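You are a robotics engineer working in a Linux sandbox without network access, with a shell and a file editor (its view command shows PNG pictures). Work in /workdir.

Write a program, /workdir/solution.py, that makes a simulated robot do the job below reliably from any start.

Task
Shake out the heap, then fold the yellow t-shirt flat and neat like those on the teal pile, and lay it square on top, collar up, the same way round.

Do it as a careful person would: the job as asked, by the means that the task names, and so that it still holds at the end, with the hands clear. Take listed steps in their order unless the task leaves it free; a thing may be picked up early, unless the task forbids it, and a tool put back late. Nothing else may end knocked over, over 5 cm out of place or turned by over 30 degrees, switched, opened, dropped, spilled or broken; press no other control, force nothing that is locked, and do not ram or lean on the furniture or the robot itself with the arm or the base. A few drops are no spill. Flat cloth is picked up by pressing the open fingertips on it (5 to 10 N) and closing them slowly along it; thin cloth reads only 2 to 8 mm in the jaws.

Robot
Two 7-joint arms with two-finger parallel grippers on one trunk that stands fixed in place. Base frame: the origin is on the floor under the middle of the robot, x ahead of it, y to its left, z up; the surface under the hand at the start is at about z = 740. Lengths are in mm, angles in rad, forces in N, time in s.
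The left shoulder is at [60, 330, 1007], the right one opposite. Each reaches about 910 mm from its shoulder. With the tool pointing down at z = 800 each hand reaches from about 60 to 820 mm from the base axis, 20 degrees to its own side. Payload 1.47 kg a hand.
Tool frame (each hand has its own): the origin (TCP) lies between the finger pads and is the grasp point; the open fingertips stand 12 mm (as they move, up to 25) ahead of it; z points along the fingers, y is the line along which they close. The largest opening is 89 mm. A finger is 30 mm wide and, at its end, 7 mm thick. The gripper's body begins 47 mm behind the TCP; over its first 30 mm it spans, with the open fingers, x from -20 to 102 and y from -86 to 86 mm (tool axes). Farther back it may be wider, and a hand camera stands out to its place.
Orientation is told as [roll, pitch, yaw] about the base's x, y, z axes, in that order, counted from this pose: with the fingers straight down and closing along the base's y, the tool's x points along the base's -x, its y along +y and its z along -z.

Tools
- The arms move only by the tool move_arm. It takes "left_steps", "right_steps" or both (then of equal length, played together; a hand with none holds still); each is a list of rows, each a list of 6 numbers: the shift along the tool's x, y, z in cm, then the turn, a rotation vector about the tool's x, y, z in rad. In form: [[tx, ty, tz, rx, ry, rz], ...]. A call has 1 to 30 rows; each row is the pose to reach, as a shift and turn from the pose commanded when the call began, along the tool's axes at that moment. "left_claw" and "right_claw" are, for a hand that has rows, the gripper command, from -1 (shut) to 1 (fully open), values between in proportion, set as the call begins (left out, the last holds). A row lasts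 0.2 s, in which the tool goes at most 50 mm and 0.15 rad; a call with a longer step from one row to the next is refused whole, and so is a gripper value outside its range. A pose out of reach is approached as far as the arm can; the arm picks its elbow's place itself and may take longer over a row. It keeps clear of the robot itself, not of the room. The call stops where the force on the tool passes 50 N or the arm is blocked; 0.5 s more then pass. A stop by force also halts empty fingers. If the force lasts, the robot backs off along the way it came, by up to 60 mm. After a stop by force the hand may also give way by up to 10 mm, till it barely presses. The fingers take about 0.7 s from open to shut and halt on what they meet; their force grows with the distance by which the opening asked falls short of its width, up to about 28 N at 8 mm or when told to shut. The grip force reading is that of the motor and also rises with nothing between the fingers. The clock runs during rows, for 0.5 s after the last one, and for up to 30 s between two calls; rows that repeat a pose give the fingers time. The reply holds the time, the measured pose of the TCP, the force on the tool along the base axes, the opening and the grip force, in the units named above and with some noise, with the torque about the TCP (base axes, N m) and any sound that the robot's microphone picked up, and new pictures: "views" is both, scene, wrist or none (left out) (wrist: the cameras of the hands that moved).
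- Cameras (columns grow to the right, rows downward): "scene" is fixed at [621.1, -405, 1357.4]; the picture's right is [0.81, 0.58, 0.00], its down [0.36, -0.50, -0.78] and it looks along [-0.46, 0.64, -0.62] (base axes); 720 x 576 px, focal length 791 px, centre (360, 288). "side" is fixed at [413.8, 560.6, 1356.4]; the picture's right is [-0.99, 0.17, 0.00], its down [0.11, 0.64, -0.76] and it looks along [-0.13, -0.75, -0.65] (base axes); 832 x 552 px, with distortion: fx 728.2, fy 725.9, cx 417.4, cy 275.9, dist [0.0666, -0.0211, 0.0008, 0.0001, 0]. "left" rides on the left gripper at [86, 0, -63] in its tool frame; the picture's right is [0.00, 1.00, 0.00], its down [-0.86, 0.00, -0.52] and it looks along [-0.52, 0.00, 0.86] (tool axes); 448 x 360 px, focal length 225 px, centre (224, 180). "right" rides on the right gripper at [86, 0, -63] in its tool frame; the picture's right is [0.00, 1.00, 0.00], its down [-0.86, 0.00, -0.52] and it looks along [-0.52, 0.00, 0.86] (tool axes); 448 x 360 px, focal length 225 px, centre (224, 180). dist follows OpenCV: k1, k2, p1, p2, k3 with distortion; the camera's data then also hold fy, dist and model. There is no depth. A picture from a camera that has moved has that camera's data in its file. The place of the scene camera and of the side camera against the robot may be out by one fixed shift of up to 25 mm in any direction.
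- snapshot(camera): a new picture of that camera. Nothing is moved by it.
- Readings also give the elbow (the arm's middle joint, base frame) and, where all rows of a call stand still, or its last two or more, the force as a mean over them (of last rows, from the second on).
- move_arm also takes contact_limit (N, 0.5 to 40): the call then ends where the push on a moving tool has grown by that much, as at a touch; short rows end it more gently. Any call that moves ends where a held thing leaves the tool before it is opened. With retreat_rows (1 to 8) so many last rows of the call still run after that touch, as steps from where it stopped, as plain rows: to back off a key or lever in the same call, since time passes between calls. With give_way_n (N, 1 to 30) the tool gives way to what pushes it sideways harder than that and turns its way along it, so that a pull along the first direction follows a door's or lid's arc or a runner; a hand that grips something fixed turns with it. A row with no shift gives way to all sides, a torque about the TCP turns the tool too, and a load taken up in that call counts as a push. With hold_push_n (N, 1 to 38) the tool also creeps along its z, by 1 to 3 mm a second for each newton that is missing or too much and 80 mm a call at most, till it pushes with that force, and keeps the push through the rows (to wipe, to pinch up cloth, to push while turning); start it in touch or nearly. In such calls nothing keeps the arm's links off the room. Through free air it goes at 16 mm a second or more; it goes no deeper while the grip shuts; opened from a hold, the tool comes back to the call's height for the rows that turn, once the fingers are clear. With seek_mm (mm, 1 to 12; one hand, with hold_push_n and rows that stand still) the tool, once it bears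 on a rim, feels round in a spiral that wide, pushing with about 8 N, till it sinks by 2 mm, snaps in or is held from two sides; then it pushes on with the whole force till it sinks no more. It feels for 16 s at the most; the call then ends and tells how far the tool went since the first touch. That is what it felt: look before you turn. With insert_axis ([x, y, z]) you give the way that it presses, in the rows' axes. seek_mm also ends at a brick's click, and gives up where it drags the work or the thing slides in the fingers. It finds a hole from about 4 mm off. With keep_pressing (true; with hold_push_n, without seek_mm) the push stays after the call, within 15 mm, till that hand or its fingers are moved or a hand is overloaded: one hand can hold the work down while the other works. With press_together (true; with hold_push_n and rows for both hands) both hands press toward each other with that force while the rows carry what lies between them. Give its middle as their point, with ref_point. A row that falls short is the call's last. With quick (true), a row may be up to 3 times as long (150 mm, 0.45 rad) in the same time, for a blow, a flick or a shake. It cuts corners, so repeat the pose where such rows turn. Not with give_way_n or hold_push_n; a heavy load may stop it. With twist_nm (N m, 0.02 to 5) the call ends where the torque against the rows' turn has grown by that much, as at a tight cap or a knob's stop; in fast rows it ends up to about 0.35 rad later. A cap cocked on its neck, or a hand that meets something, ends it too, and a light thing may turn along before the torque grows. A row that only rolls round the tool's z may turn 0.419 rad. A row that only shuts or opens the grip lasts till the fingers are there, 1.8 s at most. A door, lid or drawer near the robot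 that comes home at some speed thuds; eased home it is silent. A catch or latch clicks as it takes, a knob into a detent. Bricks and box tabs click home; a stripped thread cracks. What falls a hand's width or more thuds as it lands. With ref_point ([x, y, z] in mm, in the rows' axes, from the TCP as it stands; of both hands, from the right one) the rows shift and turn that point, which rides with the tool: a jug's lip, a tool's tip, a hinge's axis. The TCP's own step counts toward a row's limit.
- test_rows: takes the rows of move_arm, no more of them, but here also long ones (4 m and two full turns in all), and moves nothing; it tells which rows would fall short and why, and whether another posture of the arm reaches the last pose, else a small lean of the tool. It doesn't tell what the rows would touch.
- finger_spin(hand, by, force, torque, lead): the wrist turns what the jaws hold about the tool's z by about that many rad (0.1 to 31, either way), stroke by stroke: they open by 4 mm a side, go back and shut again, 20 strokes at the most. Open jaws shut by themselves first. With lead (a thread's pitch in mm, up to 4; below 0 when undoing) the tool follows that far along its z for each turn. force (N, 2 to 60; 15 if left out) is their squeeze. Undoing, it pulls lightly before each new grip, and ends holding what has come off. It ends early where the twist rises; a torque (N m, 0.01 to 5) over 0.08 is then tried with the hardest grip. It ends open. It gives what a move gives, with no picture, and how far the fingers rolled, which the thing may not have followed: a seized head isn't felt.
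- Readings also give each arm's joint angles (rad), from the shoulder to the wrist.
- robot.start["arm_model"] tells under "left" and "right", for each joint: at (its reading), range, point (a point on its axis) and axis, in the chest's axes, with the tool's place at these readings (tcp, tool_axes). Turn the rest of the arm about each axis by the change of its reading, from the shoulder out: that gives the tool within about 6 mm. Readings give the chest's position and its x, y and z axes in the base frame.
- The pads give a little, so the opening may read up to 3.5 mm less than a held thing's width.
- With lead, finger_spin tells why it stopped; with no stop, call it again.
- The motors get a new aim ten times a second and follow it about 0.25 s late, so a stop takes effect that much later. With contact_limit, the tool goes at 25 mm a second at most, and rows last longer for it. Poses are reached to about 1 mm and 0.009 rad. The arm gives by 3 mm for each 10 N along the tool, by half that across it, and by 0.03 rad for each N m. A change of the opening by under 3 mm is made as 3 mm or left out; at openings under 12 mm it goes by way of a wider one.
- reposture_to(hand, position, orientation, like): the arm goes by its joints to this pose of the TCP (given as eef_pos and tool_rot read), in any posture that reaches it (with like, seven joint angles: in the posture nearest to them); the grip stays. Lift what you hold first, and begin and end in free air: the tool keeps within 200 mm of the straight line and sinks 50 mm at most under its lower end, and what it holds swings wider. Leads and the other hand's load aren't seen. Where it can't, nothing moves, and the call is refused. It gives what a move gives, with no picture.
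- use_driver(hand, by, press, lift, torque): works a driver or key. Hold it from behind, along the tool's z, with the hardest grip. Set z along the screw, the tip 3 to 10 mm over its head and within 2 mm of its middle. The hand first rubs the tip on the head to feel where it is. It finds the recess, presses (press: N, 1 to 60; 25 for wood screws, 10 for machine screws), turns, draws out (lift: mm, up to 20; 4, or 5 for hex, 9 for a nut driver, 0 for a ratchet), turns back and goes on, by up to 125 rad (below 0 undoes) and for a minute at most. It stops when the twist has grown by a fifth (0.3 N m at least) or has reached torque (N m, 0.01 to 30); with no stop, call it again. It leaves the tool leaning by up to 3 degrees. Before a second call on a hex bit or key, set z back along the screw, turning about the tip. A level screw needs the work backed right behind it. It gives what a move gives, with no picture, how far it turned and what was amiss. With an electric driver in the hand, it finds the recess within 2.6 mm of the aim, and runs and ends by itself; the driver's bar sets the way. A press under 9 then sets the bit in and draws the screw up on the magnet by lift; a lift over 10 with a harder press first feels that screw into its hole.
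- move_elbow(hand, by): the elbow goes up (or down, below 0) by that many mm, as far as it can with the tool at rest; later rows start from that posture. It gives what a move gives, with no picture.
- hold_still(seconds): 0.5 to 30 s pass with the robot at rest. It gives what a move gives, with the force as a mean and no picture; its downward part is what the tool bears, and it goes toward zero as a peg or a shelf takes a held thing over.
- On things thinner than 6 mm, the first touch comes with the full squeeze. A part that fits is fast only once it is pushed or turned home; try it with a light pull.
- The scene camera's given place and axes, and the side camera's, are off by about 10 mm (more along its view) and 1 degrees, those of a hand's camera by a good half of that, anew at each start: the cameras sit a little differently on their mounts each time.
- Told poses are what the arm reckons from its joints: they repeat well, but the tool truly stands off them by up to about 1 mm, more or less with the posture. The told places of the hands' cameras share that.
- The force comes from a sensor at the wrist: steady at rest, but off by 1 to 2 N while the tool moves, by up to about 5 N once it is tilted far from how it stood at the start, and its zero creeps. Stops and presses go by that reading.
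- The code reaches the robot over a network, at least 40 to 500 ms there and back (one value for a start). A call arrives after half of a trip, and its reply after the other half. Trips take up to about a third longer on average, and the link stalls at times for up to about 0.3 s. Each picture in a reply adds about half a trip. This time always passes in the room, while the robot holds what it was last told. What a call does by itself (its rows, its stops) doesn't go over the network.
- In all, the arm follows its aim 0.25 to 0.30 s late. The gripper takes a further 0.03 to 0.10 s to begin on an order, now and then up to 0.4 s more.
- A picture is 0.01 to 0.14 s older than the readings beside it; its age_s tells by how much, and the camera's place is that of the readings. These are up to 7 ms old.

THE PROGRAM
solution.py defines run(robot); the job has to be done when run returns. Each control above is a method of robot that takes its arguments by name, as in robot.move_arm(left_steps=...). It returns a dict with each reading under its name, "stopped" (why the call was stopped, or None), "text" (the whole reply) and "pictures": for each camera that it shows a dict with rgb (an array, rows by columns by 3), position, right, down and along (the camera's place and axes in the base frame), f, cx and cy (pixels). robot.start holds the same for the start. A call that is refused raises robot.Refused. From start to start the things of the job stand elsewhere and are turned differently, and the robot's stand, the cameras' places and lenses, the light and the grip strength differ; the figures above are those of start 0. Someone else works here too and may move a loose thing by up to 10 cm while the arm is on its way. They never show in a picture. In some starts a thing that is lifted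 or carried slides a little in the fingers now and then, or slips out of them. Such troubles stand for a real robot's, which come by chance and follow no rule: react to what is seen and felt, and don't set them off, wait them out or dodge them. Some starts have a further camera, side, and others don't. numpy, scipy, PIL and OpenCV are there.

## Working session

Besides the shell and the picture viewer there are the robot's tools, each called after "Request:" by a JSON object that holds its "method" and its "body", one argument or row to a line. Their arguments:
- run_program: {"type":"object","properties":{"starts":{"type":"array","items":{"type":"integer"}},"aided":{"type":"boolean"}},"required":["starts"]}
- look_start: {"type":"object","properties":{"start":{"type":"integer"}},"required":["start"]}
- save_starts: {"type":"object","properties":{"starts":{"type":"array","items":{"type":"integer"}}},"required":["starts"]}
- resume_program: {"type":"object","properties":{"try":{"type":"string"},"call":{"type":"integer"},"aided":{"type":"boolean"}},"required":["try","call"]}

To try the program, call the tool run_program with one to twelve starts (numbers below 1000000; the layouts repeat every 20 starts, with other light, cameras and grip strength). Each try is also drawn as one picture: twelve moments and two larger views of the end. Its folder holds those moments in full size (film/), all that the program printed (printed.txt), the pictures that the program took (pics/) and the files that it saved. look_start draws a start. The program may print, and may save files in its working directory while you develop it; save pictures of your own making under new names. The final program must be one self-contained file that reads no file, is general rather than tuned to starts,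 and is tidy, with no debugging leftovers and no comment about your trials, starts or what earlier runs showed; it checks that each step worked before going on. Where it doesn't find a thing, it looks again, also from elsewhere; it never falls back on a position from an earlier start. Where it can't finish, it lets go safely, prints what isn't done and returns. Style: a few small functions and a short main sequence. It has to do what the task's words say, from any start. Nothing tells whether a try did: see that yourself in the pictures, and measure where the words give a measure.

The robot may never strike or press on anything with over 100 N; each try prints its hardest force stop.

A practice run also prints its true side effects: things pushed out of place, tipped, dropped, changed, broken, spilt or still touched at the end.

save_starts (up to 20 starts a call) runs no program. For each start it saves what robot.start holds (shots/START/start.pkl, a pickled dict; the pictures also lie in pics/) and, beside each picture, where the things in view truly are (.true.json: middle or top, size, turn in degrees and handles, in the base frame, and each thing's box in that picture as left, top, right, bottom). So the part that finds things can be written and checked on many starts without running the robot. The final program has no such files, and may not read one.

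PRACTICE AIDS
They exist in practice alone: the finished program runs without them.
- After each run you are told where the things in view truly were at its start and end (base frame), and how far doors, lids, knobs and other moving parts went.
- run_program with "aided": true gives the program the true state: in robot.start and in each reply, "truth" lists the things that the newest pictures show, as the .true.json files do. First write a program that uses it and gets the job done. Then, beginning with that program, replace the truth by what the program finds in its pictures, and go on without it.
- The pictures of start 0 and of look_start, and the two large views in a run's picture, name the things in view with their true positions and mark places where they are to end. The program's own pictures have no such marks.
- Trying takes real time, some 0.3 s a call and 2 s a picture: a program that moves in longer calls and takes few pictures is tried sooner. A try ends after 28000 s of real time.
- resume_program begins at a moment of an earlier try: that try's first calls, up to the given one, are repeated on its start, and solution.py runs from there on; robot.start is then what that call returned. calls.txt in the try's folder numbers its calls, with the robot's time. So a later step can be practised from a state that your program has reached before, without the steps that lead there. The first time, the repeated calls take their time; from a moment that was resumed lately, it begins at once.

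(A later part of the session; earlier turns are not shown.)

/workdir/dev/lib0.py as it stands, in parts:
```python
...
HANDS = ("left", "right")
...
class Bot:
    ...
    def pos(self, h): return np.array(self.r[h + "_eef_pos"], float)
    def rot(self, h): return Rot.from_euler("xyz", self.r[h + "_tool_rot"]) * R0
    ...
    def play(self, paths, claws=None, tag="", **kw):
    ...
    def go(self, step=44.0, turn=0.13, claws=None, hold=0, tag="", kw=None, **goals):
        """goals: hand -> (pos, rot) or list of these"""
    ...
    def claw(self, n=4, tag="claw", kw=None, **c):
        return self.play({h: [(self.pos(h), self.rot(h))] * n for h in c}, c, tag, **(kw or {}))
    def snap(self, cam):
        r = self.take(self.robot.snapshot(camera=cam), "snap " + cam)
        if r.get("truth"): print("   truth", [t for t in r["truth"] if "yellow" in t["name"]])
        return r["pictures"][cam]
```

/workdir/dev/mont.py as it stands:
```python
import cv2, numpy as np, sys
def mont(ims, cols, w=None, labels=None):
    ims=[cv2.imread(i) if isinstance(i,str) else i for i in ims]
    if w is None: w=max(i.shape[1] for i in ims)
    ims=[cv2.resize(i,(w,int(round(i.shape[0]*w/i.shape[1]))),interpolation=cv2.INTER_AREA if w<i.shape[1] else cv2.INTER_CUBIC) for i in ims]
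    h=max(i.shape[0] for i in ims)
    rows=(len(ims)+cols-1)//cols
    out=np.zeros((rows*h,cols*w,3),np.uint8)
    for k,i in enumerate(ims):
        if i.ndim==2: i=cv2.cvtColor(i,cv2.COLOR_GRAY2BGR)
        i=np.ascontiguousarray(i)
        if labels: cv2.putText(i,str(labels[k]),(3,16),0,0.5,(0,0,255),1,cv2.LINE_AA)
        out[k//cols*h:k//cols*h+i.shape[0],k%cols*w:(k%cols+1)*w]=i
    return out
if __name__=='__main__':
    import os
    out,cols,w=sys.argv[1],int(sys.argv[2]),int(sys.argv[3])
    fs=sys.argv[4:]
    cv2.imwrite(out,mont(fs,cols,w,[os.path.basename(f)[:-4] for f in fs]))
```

```bash
cd /workdir; ls -R runs | head -80; cat runs/002_start0/printed.txt | cut -c1-250 | head -120; cat runs/002_start0/calls.txt | cut -c1-200
```

```text
runs:
002_start0

runs/002_start0:
calls.txt
film
film.png
pics
printed.txt
solution.py

runs/002_start0/film:
00_0s.png
01_0s.png
02_7s.png
03_7s.png
04_14s.png
05_14s.png
06_20s.png
07_20s.png
08_22s.png
09_22s.png
10_23s.png
11_23s.png

runs/002_start0/pics:
000_left.json
000_left.png
000_right.json
000_right.png
000_scene.json
000_scene.png
000_side.json
000_side.png
002_left.json
002_left.png
003_right.json
003_right.png
005_left.json
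005_left.png
006_right.json
006_right.png
017_left.json
017_left.png
018_scene.json
018_scene.png
019_side.json
019_side.png
020_right.json
020_right.png
dict_keys(['stopped', 'text', 'time_s', 'left_eef_pos', 'left_tool_rot', 'left_wrist_force', 'left_wrist_torque', 'left_grip_width', 'left_grasp_force', 'left_joint angles', 'left_elbow', 'right_eef_pos', 'right_tool_rot', 'right_wrist_force', 'right
#1  t=2.0 wall=2 stop=None l:[400 499 960] w88.8 F[ 0.4 -0.1  1. ] r:[ 330    0 1100] w88.8 F[-1.1 -0.5  0.9]
time_s: 2.0
left_eef_pos: [400.1, 499.2, 960.3]
left_tool_rot: [-0.004, 0.543, 0.0]
left_wrist_force: [0.4, -0.1, 1.0]
left_wrist_torque: [0.01, -0.03, 0.0]
left_grip_width: 88.8
left_grasp_force: 0.1
left_joint angles: [1.58, -0.841, -1.515, 1.834, -0.712, 1.962, -2.882]
left_elbow: [114.0, 546.1, 1204.0]
right_eef_pos: [330.1, 0.3, 1100.3]
right_tool_rot: [-0.003, 0.534, 0.002]
right_wrist_force: [-1.1, -0.5, 0.9]
right_wrist_torque: [0.1, -0.22, -0.01]
right_grip_width: 88.8
right_grasp_force: 0.0
right_joint angles: [1.503, 0.269, -0.986, 1.456, 0.503, 1.997, -2.564]
right_elbow: [110.9, -227.0, 1282.2]
left joints allow a turn about the tool's z of: [0.698, -6.283]
right joints allow a turn about the tool's z of: [6.109, -0.524]
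chest position: [0.2, -0.1, 1007.3]
chest axes: [[1.0, 0.0001, -0.0002], [-0.0001, 1.0, 0.0002], [0.0002, -0.0002, 1.0]]
#2 snap left t=None wall=3 stop=None l:[400 499 960] w88.8 F[ 0.4 -0.1  1. ] r:[ 330    0 1100] w88.8 F[-1.1 -0.5  0.9]
   truth [{'name': 'yellow t-shirt', 'centre': [417.0, 41.0, 772.0], 'corners': [[318.0, 85.0, 742.0], [488.0, -58.0, 744.0], [518.0, -10.0, 744.0], [369.0, 158.0, 748.0]], 'top_z': 851.0, 'own_corners': [[496.0, 46.0, 741.0], [424.0, 37.0, 741.0], [
#3 snap right t=None wall=4 stop=None l:[400 499 960] w88.8 F[ 0.4 -0.1  1. ] r:[ 330    0 1100] w88.8 F[-1.1 -0.5  0.9]
   truth [{'name': 'yellow t-shirt', 'centre': [417.0, 41.0, 772.0], 'corners': [[318.0, 85.0, 742.0], [488.0, -58.0, 744.0], [518.0, -10.0, 744.0], [369.0, 158.0, 748.0]], 'top_z': 851.0, 'own_corners': [[496.0, 46.0, 741.0], [424.0, 37.0, 741.0], [
#4  t=4.5 wall=6 stop=None l:[ 399  400 1250] w88.8 F[-0.3  0.2  0.3] r:[ 400 -201 1249] w88.8 F[-0.9  0.   0.6]
#5 snap left t=None wall=7 stop=None l:[ 399  400 1250] w88.8 F[-0.3  0.2  0.3] r:[ 400 -201 1249] w88.8 F[-0.9  0.   0.6]
   truth [{'name': 'yellow t-shirt', 'centre': [417.0, 41.0, 772.0], 'corners': [[318.0, 85.0, 742.0], [488.0, -58.0, 744.0], [518.0, -10.0, 744.0], [369.0, 158.0, 748.0]], 'top_z': 851.0, 'own_corners': [[496.0, 46.0, 741.0], [424.0, 37.0, 741.0], [
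#6 snap right t=None wall=7 stop=None l:[ 399  400 1250] w88.8 F[-0.3  0.2  0.3] r:[ 400 -201 1249] w88.8 F[-0.9  0.   0.6]
   truth [{'name': 'yellow t-shirt', 'centre': [417.0, 41.0, 772.0], 'corners': [[318.0, 85.0, 742.0], [488.0, -58.0, 744.0], [518.0, -10.0, 744.0], [369.0, 158.0, 748.0]], 'top_z': 851.0, 'own_corners': [[496.0, 46.0, 741.0], [424.0, 37.0, 741.0], [
#7  t=7.5 wall=11 stop=None l:[399 300 790] w88.8 F[0.1 0.  0.1] r:[417  40 880] w88.8 F[0.2 0.3 0.1]
#8  t=9.9 wall=14 stop=stopped in row 2 (left hand): the force on the tool changed by as much as was asked; the commanded pose now lies on the row's line, as far along as the tool got l:[401 300 752] w88.8 F[0.3 0.3 1. ] r:[416  40 880] w88.8 F[-0.1 
time_s: 9.9
left_eef_pos: [400.8, 300.1, 752.4]
left_tool_rot: [0.0, -0.002, 0.0]
left_wrist_force: [0.3, 0.3, 1.0]
left_wrist_torque: [0.04, 0.05, 0.0]
left_grip_width: 88.8
left_grasp_force: 0.0
left_joint angles: [1.639, -1.028, -1.688, 2.588, -1.356, 1.056, -2.145]
left_elbow: [129.0, 580.2, 1153.0]
right_eef_pos: [416.4, 40.5, 879.8]
right_tool_rot: [-0.003, 0.004, -0.002]
right_wrist_force: [-0.1, -0.2, 0.2]
right_wrist_torque: [0.02, -0.02, 0.0]
right_grip_width: 88.8
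right_grasp_force: 0.0
right_joint angles: [1.405, 0.305, -0.646, 1.986, 0.229, 0.927, -2.498]
right_elbow: [112.0, -209.0, 1274.0]
left joints allow a turn about the tool's z of: [0.873, -5.934]
chest position: [0.0, 0.0, 1007.3]
chest axes: [[1.0, 0.0, 0.0], [0.0, 1.0, 0.0], [0.0, 0.0, 1.0]]
stopped in row 2 (left hand): the force on the tool changed by as much as was asked; the commanded pose now lies on the row's line, as far along as the tool got
#9  t=12.3 wall=18 stop=None l:[ 300  500 1049] w88.8 F[ 0.2  0.3 -0.2] r:[416  40 880] w88.8 F[ 0.  -0.2  0.3]
#10  t=13.6 wall=27 stop=None l:[ 300  500 1049] w88.8 F[ 0.3  0.4 -0.3] r:[417  41 789] w88.8 F[ 0.1 -0.4  0.6]
#11 claw t=16.9 wall=68 stop=None l:[ 300  500 1049] w88.8 F[ 0.3  0.2 -0.2] r:[417  41 790] w13.6 F[ 0.3 -0.2  1.3]
time_s: 16.9
left_eef_pos: [300.2, 500.2, 1049.3]
left_tool_rot: [0.0, 0.0, 0.0]
left_wrist_force: [0.3, 0.2, -0.2]
left_mean force: [0.26, 0.33, -0.32]
left_wrist_torque: [-0.03, 0.04, 0.01]
left_grip_width: 88.8
left_grasp_force: 0.0
left_joint angles: [0.857, -1.236, -0.764, 2.283, -0.756, 1.876, -2.866]
left_elbow: [-85.1, 554.0, 1138.8]
right_eef_pos: [417.4, 41.0, 790.2]
right_tool_rot: [0.002, 0.002, -0.004]
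right_wrist_force: [0.3, -0.2, 1.3]
right_mean force: [0.1, -0.3, 1.12]
right_wrist_torque: [0.0, 0.04, 0.0]
right_grip_width: 13.6
right_grasp_force: 27.5
right_joint angles: [1.332, 0.475, -0.552, 2.046, 0.375, 0.719, -2.595]
right_elbow: [128.1, -167.9, 1247.0]
right joints allow a turn about the tool's z of: [6.109, -1.396]
chest position: [0.0, 0.0, 1007.3]
chest axes: [[1.0, 0.0, 0.0], [0.0, 1.0, 0.0], [0.0, 0.0, 1.0]]
#12  t=20.0 wall=106 stop=None l:[ 300  500 1049] w88.8 F[0.4 0.1 0.3] r:[ 416    8 1259] w13.2 F[ 0.2  0.5 -0.6]
#13  t=22.1 wall=126 stop=None l:[ 356  452 1050] w88.8 F[-0.2  0.3 -0.5] r:[ 416    7 1259] w13.2 F[-0.2 -0.1 -0.6]
time_s: 22.1
left_eef_pos: [356.2, 452.3, 1050.5]
left_tool_rot: [-0.248, -0.474, -0.636]
left_wrist_force: [-0.2, 0.3, -0.5]
left_wrist_torque: [-0.08, -0.05, 0.01]
left_grip_width: 88.8
left_grasp_force: 0.1
left_joint angles: [1.557, -2.019, -0.555, 2.199, -0.983, 2.164, -3.061]
left_elbow: [84.1, 613.8, 920.1]
left hand out of reach, approached as far as the arm can: row 7 (row 7: joint 2, 7 at its end (1 is at the shoulder); short by 3.0 mm and 0.035 rad)
right_eef_pos: [416.1, 7.4, 1258.9]
right_tool_rot: [-0.002, -0.002, 0.004]
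right_wrist_force: [-0.2, -0.1, -0.6]
right_wrist_torque: [0.03, -0.03, 0.0]
right_grip_width: 13.2
right_grasp_force: 27.0
right_joint angles: [0.935, 0.529, -0.56, 0.419, 0.342, 2.232, -2.491]
right_elbow: [193.0, -196.9, 1237.8]
left joints allow a turn about the tool's z of: [0.0, -6.283]
chest position: [0.0, 0.0, 1007.3]
chest axes: [[1.0, -0.0001, 0.0], [0.0001, 1.0, 0.0], [0.0, 0.0, 1.0]]
#14 snap left t=None wall=127 stop=None l:[ 356  452 1050] w88.8 F[-0.2  0.3 -0.5] r:[ 416    7 1259] w13.2 F[-0.2 -0.1 -0.6]
   truth [{'name': 'yellow t-shirt', 'centre': [419.0, 6.0, 1203.0], 'corners': [[322.0, -11.0, 1179.0], [520.0, -12.0, 1107.0], [490.0, 64.0, 1169.0], [334.0, 63.0, 1157.0]], 'top_z': 1295.0, 'own_corners': [[496.0, 42.0, 1140.0], [447.0, 24.0, 1186
#15 snap scene t=None wall=129 stop=None l:[ 356  452 1050] w88.8 F[-0.2  0.3 -0.5] r:[ 416    7 1259] w13.2 F[-0.2 -0.1 -0.6]
   truth [{'name': 'yellow t-shirt', 'centre': [419.0, 6.0, 1203.0], 'corners': [[322.0, -10.0, 1179.0], [520.0, -10.0, 1107.0], [490.0, 64.0, 1169.0], [334.0, 63.0, 1157.0]], 'top_z': 1295.0, 'own_corners': [[497.0, 41.0, 1140.0], [447.0, 24.0, 1187
#16 snap side t=None wall=132 stop=None l:[ 356  452 1050] w88.8 F[-0.2  0.3 -0.5] r:[ 416    7 1259] w13.2 F[-0.2 -0.1 -0.6]
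   truth [{'name': 'yellow t-shirt', 'centre': [419.0, 6.0, 1203.0], 'corners': [[334.0, 63.0, 1157.0], [322.0, -10.0, 1179.0], [519.0, -10.0, 1107.0], [489.0, 65.0, 1169.0]], 'top_z': 1295.0, 'own_corners': [[496.0, 42.0, 1140.0], [447.0, 24.0, 1187
#17 snap right t=None wall=134 stop=None l:[ 356  452 1050] w88.8 F[-0.2  0.3 -0.5] r:[ 416    7 1259] w13.2 F[-0.2 -0.1 -0.6]
   truth [{'name': 'yellow t-shirt', 'centre': [418.0, 6.0, 1203.0], 'corners': [[322.0, -10.0, 1179.0], [519.0, -10.0, 1107.0], [489.0, 65.0, 1169.0], [334.0, 63.0, 1157.0]], 'top_z': 1295.0, 'own_corners': [[496.0, 42.0, 1140.0], [447.0, 24.0, 1186
1 2.0 s move_arm
2 2.1 s snapshot
3 2.2 s snapshot
4 4.5 s move_arm
5 4.5 s snapshot
6 4.6 s snapshot
7 7.5 s move_arm
8 9.9 s move_arm
9 12.3 s move_arm
10 13.6 s move_arm
11 16.9 s move_arm
12 20.0 s move_arm
13 22.1 s move_arm
14 22.2 s snapshot
15 22.3 s snapshot
16 22.4 s snapshot
17 22.5 s snapshot
```

View /workdir/runs/002_start0/film.png

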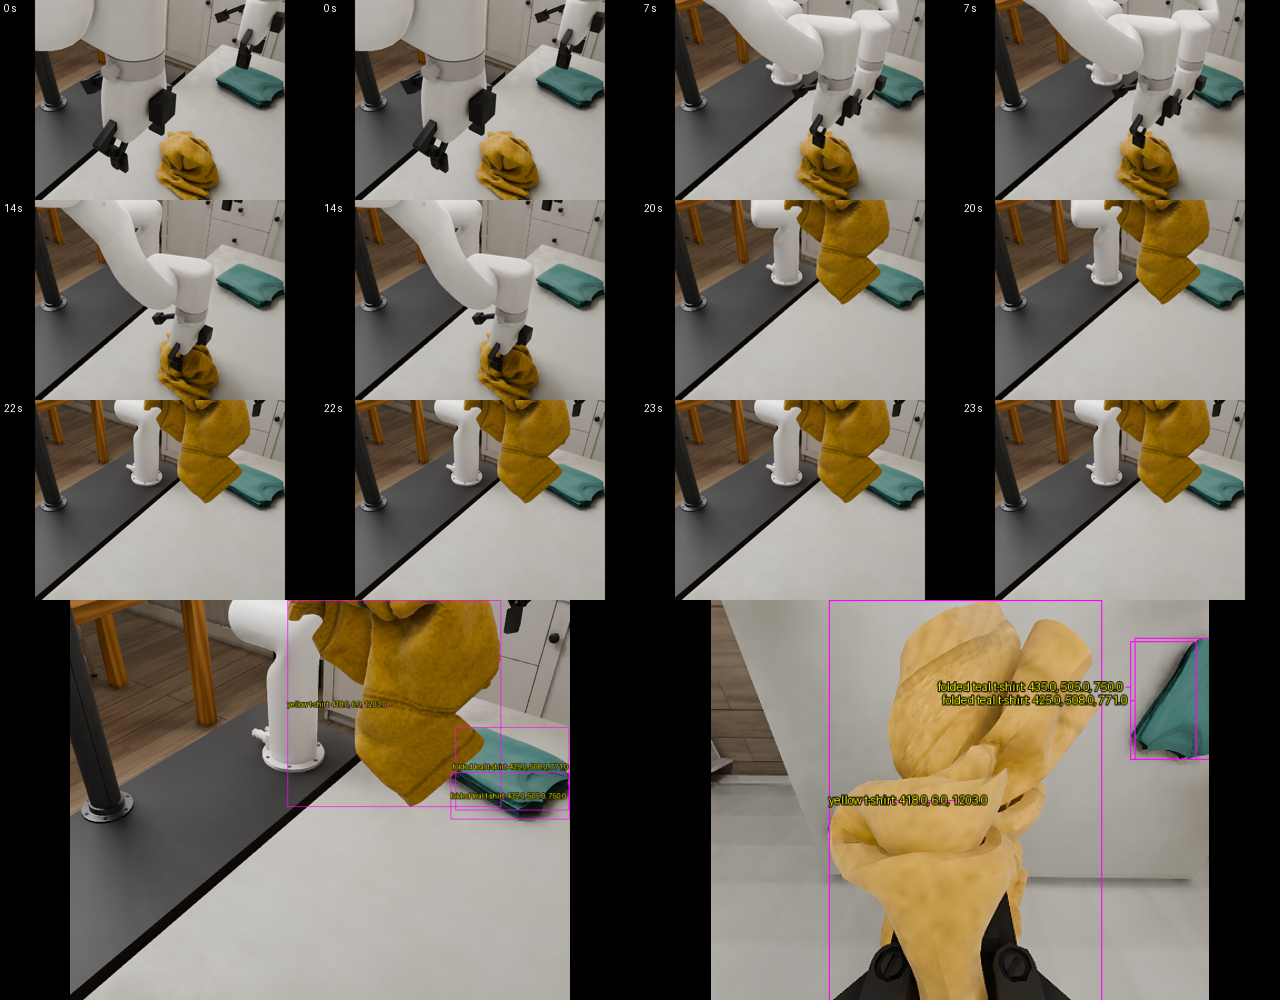

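```bash
cd /workdir; python3 dev/mont.py view/a.jpg 3 660 runs/002_start0/pics/00[2356]*.png runs/002_start0/pics/01[789]*.png runs/002_start0/pics/020*.png; python3 -c "
import cv2; print(cv2.imread('/workdir/runs/002_start0/film/06_20s.png').shape)"
```

```text
(400, 640, 3)
```

View /workdir/view/a.jpg

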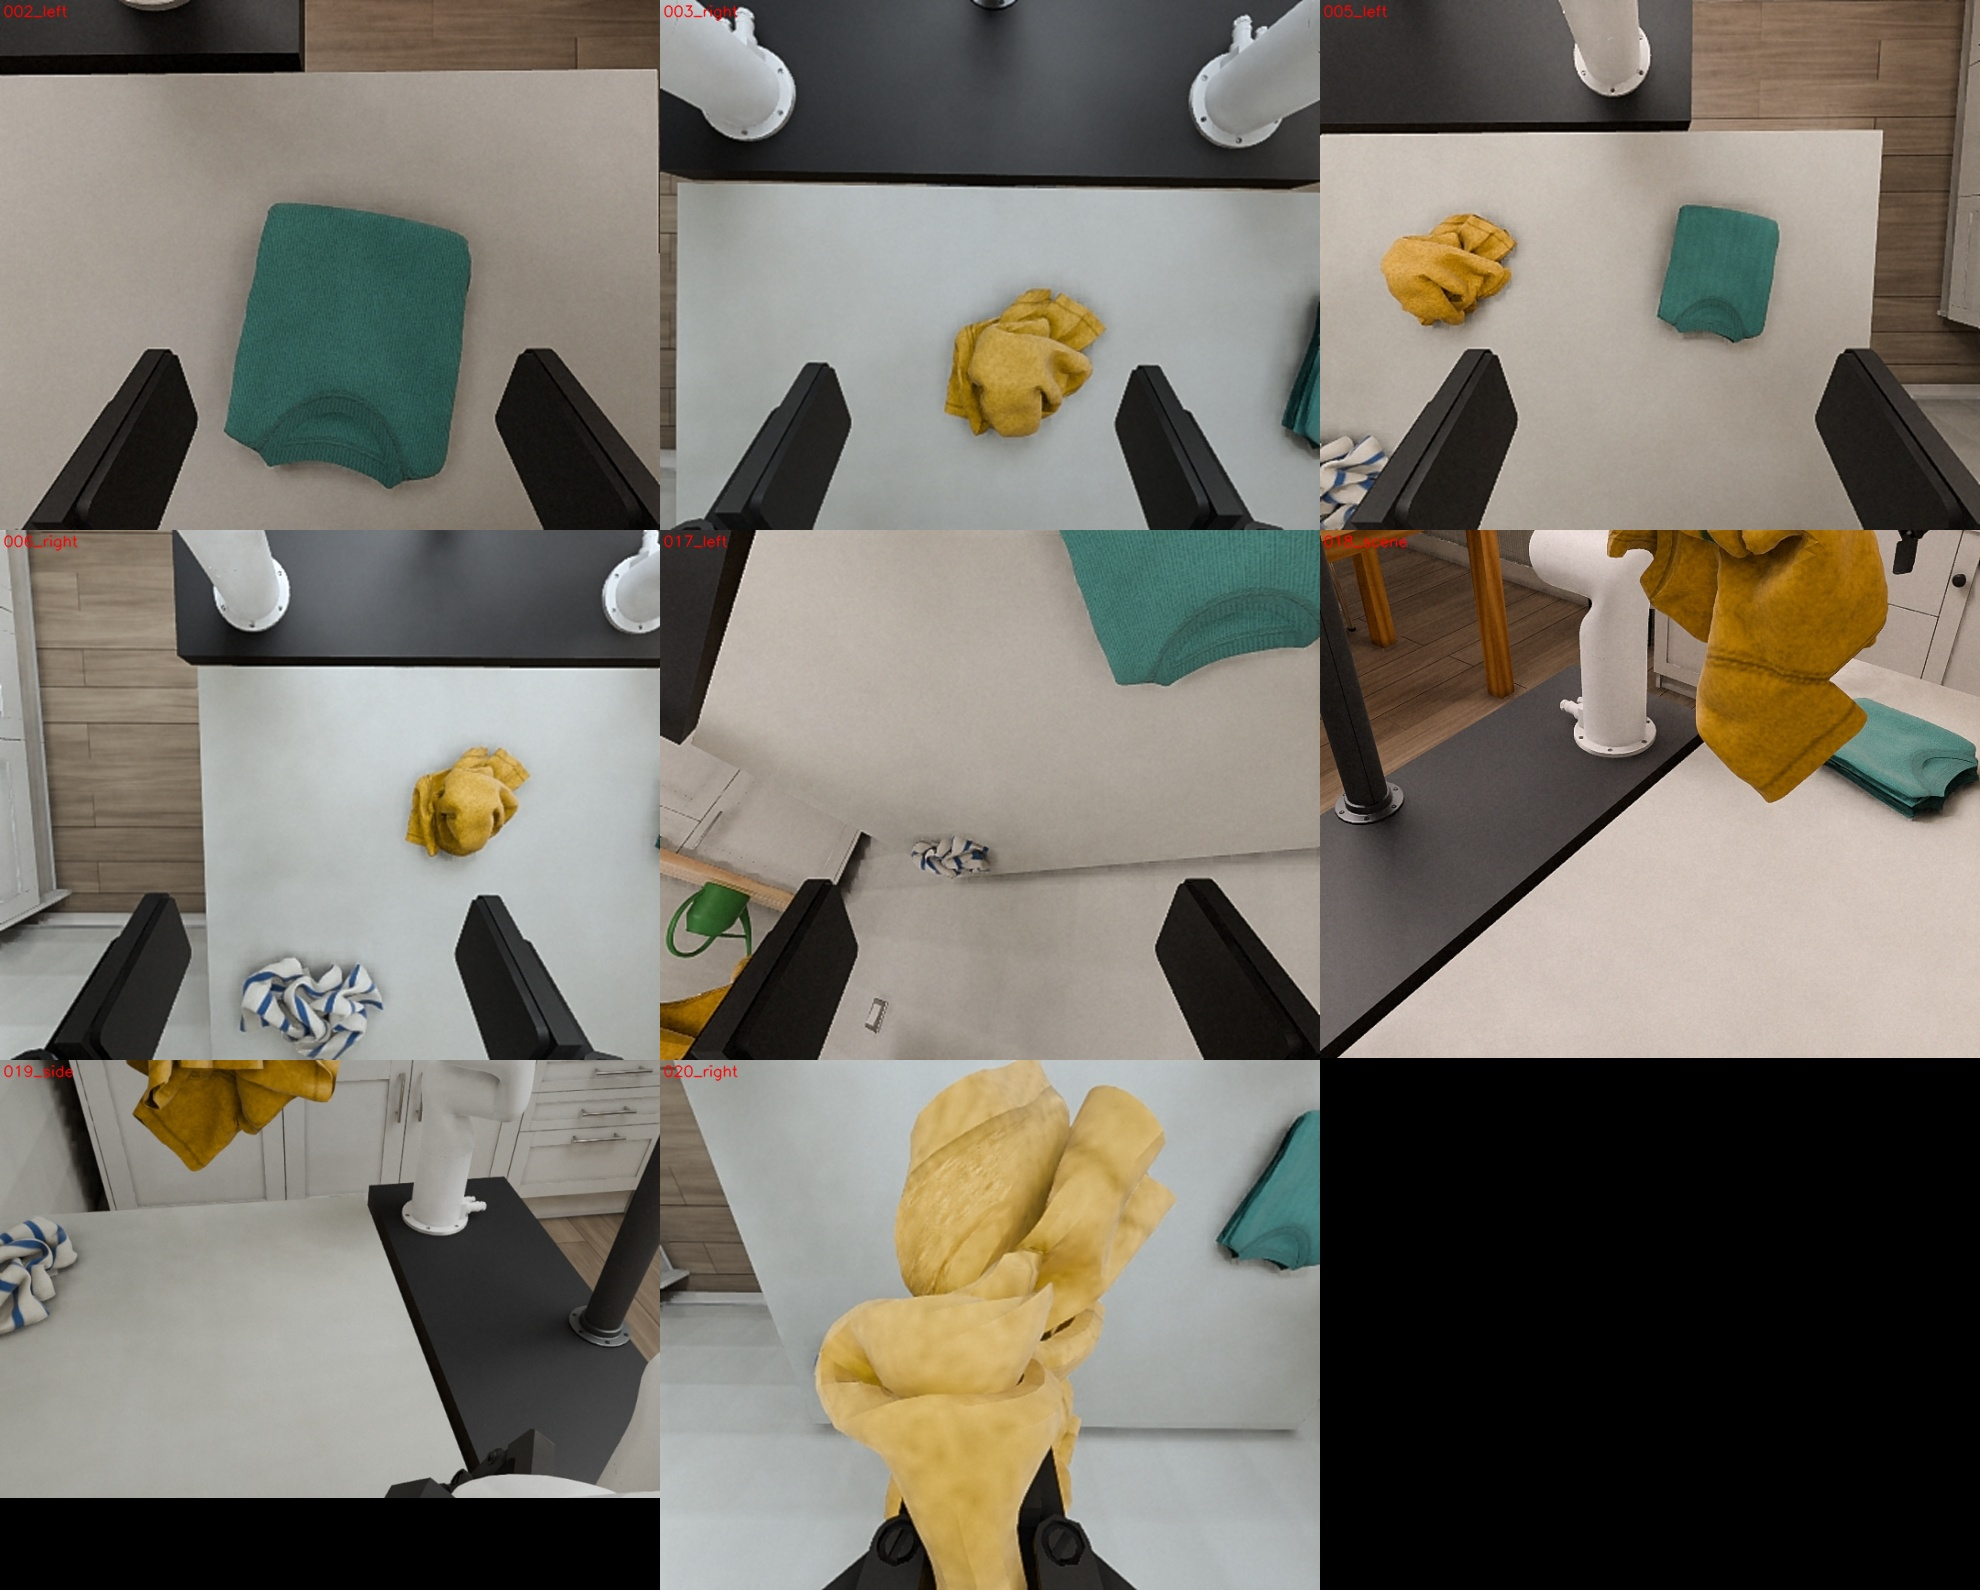

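```bash
cd /workdir; cat > dev/kin.py <<'E'
import pickle, numpy as np
from scipy.spatial.transform import Rotation as Rot
from scipy.optimize import least_squares
S=pickle.load(open('/workdir/shots/0/start.pkl','rb'))
M=S['arm_model']; CH=np.array(S['chest position'])
R0 = Rot.from_matrix(np.diag([-1.0, 1.0, -1.0]))
def ori(yaw=0.0, pitch=0.0, roll=0.0):
    return Rot.from_euler("xyz", [roll, pitch, yaw], degrees=True) * R0
def rod(a,t):
    K=np.array([[0,-a[2],a[1]],[a[2],0,-a[0]],[-a[1],a[0],0]]); return np.eye(3)+np.sin(t)*K+(1-np.cos(t))*K@K
def fk(h,q):
    m=M[h]; R=np.eye(3); t=np.zeros(3); P=[];A=[]
    for i in range(7):
        a=np.array(m['axis'][i]); a/=np.linalg.norm(a); p=np.array(m['point'][i])
        P.append(R@p+t+CH); A.append(R@a)
        Ri=rod(a,q[i]-m['at'][i]); t=t+R@(p-Ri@p); R=R@Ri
    return R@np.array(m['tcp'])+t+CH, R@np.array(m['tool_axes']).T, np.array(P), np.array(A)
def track(h,q,p,rot,it=60):
    lo,hi=np.array(M[h]['range']).T; q=np.array(q,float); Rt=rot.as_matrix(); q0=np.array(M[h]['at'])
    for _ in range(it):
        x,R,P,A=fk(h,q)
        e=np.r_[(p-x)/300, Rot.from_matrix(Rt@R.T).as_rotvec()]
        J=np.vstack([np.cross(A,x-P).T/300,A.T])
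        W=np.ones(7)
        for _2 in range(3):
            Jw=J*W; Ji=(Jw.T)@np.linalg.inv(Jw@Jw.T+1e-3*np.eye(6))
            dq=W*(Ji@e)
            bad=((q+dq<lo+.01)&(dq<0))|((q+dq>hi-.01)&(dq>0))
            if not bad.any(): break
            W[bad]=0
        n=np.abs(dq).max()
        q=np.clip(q+dq*min(1,.2/(n+1e-9)),lo,hi)
        if np.linalg.norm(e)<1e-3: break
    return q,np.linalg.norm(e[:3])*300,np.linalg.norm(e[3:])
def reach(h,p,yaw,pitch=0,roll=0,n=8):
    q=np.array(M[h]['at']); x,R,_,_=fk(h,q); p=np.array(p,float)
    for i in range(1,n+1):
        s=i/n; q,e,er=track(h,q,x+(p-x)*s,ori(yaw*s,pitch*s,roll*s),12 if i<n else 60)
    return q,e,er
if __name__=='__main__':
    print(fk('right',[0.935, 0.529, -0.56, 0.419, 0.342, 2.232, -2.491])[0])
    for z in (765,900,1100,1250,1330):
        print('z',z)
        for x in range(150,851,100):
            print(x,''.join('#' if reach('left',(x,y,z),45)[1]<2 else '.' for y in range(-450,751,50)))
E
time python3 dev/kin.py
cat > dev/cam.py <<'E'
import json, numpy as np, cv2
def load(path):
    p=json.load(open(path[:-4]+'.json')); p={k:(np.array(v) if isinstance(v,list) else v) for k,v in p.items()}
    p['rgb']=cv2.imread(path)[...,::-1].copy(); return p
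def onplane(p,u,v,z=740):
    d=p['along']+p['right']*(u-p['cx'])/p['f']+p['down']*(v-p['cy'])/p['f']
    return p['position']+d*(z-p['position'][2])/d[2]
def proj(p,X):
    d=np.asarray(X,float)-p['position']; z=d@p['along']
    return np.stack([p['cx']+p['f']*(d@p['right'])/z,p['cy']+p['f']*(d@p['down'])/z],-1)
def ortho(p,z=742,x0=100,x1=950,y0=-480,y1=800,s=1.5):
    X,Y=np.meshgrid(np.arange(x0,x1,s),np.arange(y0,y1,s),indexing='ij')
    uv=proj(p,np.stack([X,Y,np.full_like(X,z)],-1)).astype(np.float32)
    im=cv2.remap(p['rgb'][...,::-1].copy(),uv[...,0],uv[...,1],cv2.INTER_CUBIC)
    for x in range(int(np.ceil(x0/100))*100,x1,100):
        cv2.putText(im,str(x),(0,int((x-x0)/s)),0,.35,(255,0,0),1)
        for y in range(int(np.ceil(y0/100))*100,y1,100):
            cv2.circle(im,(int((y-y0)/s),int((x-x0)/s)),1,(255,0,0),-1)
    for y in range(int(np.ceil(y0/100))*100,y1,100): cv2.putText(im,str(y),(int((y-y0)/s),im.shape[0]-3),0,.35,(255,0,0),1)
    return im
E
python3 -c "
import sys; sys.path.insert(0,'dev')
from cam import *
p=load('runs/002_start0/pics/006_right.png'); k=448/660
print(onplane(p,198*k,(668-530)*k), onplane(p,210*k,(1050-530)*k))
p=load('runs/002_start0/pics/005_left.png'); print(onplane(p,(1882-1320)*k,131*k))
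p=load('shots/0/pics/000_right.png'); print(onplane(p,224,311))
"
```

```text
[ 416.26022393    7.47071098 1259.1812851 ]
z 765
150 ..###########......######
250 ..#######################
350 ...######################
450 ....#####################
550 .....####################
650 ........#################
750 ...........##########....
850 .........................
z 900
150 ..#######################
250 ..#######################
350 ...######################
450 ....#####################
550 ......###################
650 ........################.
750 .............#######.....
850 .........................
z 1100
150 ....#####################
250 ....#####################
350 .....####################
450 ......###################
550 ........################.
650 ............#########....
750 .........................
850 .........................
z 1250
150 ......###################
250 .......##################
350 ........################.
450 ..........#############..
550 ..............#####......
650 .........................
750 .........................
850 .........................
z 1330
150 ........###############..
250 .........##############..
350 ...........##########....
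450 ...............##........
550 .........................
650 .........................
750 .........................
850 .........................
[ 182.97457783 -431.7690823   740.        ] [ 913.46029845 -439.9721846   740.        ]
[177.38056603 807.21606955 740.        ]
[ 981.76203547 -172.06845254  740.        ]
real	0m19.905s
user	0m19.708s
sys	0m0.045s
```

```bash
cd /workdir; cat > dev/lib1.py <<'E'

TABLE = 740.0
SIDE = {"left": 1, "right": -1}
OTHER = {"left": "right", "right": "left"}
X0, X1, Y0, Y1, CELL = 150.0, 950.0, -450.0, 800.0, 2.0

def project(p, X):
    d = np.asarray(X, float) - p["position"]
    z = np.maximum(d @ p["along"], 1e-3)
    return np.stack([p["cx"] + p["f"] * (d @ p["right"]) / z, p["cy"] + p["f"] * (d @ p["down"]) / z], -1)

def ortho(p, z=TABLE + 3):
    X, Y = np.meshgrid(np.arange(X0, X1, CELL), np.arange(Y0, Y1, CELL), indexing="ij")
    uv = project(p, np.stack([X, Y, np.full_like(X, z)], -1)).astype(np.float32)
    return cv2.remap(np.ascontiguousarray(p["rgb"]), uv[..., 0], uv[..., 1], cv2.INTER_LINEAR)

def yellow(rgb):
    hsv = cv2.cvtColor(rgb, cv2.COLOR_RGB2HSV)
    return ((hsv[..., 0] > 13) & (hsv[..., 0] < 34) & (hsv[..., 1] > 125) & (hsv[..., 2] > 35)).astype(np.uint8)

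def outline(p):
    m = yellow(ortho(p)); m[:18] = 0; m[:, :10] = 0
    m = cv2.morphologyEx(m, cv2.MORPH_OPEN, np.ones((3, 3), np.uint8))
    cs = cv2.findContours(m, cv2.RETR_EXTERNAL, cv2.CHAIN_APPROX_NONE)[0]
    c = max(cs, key=cv2.contourArea)[:, 0, ::-1]
    return c * CELL + [X0, Y0]

def mp(h, x, y, z, yaw=0, pitch=0, roll=0):
    s = SIDE[h]
    return np.array([x, s * y, z], float), ori(s * yaw, pitch, s * roll)

def close_yaw(h, d, lo=-30):
    s = SIDE[h]
    a = np.degrees(np.arctan2(-d[0], d[1]))
    return s * ((s * a - lo) % 180 + lo)

def cl(w): return w / 44.5 - 1

def pinch(b, spots, opening=40, push=7):
    """spots: hand -> (xy, closing direction)"""
    ro = {h: ori(close_yaw(h, d)) for h, (p, d) in spots.items()}
    b.go(claws={h: cl(opening) for h in spots}, tag="over", **{h: [((*p, TABLE + 110), ro[h]), ((*p, TABLE + 32), ro[h])] for h, (p, d) in spots.items()})
    b.go(hold=4, tag="press", kw=dict(hold_push_n=push), **{h: ((*p, TABLE + 25), ro[h]) for h, (p, d) in spots.items()})
    b.claw(n=4, kw=dict(hold_push_n=push), **{h: -1 for h in spots})

def shake(b, hands, amp=(0, 0, 60), n=3):
    paths = {h: [(b.pos(h) - np.array(amp) * k, b.rot(h)) for k in [1, 0] * n + [0]] for h in hands}
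    b.play(paths, tag="shake", quick=True)

def show(b):
    t = [t for t in b.truth or [] if "yellow" in t["name"]]
    if t: print("   own", t[0]["own_corners"], "neck", t[0]["neck"], "open", t[0]["lies_open"])
E
sed -i 's/        if r.get("truth"): print("   truth".*/        show(self)/' dev/lib0.py
cat > dev/e2.py <<'E'
def tip(c, d):
    d = np.array(d, float) / np.linalg.norm(d)
    p = c[np.argmax(c @ d)]
    near = c[np.linalg.norm(c - p, axis=1) < 45]
    v = near.mean(0) - p
    v /= np.linalg.norm(v)
    return p, v

def run(robot):
    b = Bot(robot)
    b.go(left=mp("left", 400, 450, 1100, 90, 40), right=mp("right", 420, 0, 1100, 0, 31))
    c = outline(b.snap("right"))
    p, v = tip(c, (0, -1))
    print("tip", p, v)
    pinch(b, {"right": (p + 22 * v, v)})
    h = "right"
    for k in range(2):
        o = OTHER[h]
        b.go(tag="lift", **{h: [(b.pos(h) + [0, 0, 100], None), mp(h, 430, 0, 1400, 90, 70)], o: mp(o, 430, 450, 1100, 90, 100)})
        print(b.r["text"])
        b.snap(o)
        shake(b, [h], (0, 0, 100), 2)
        b.snap(o); b.snap(h)
        b.go(tag="drag", **{h: [mp(h, 430, 100, 1150, 90, 45), mp(h, 430, 400, 930, 90, 20)], o: [mp(o, 430, 350, 1100, 45, 50), mp(o, 450, 100, 1080, 0, 31)]})
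        c = outline(b.snap(o)); b.snap(h); b.snap("scene")
        p, v = tip(c, (0, SIDE[o]))
        print("tip", p, v)
        pinch(b, {o: (p + 22 * v, v)})
        if k == 0:
            b.claw(n=2, **{h: 1})
            h = o
    b.go(tag="both", **{g: mp(g, 430, 260, 1200, 90, 30) for g in HANDS})
    b.snap("left"); b.snap("right"); b.snap("scene"); b.snap("side")
E
cat dev/lib0.py dev/lib1.py dev/e2.py > solution.py
```

```text
(no output)
```

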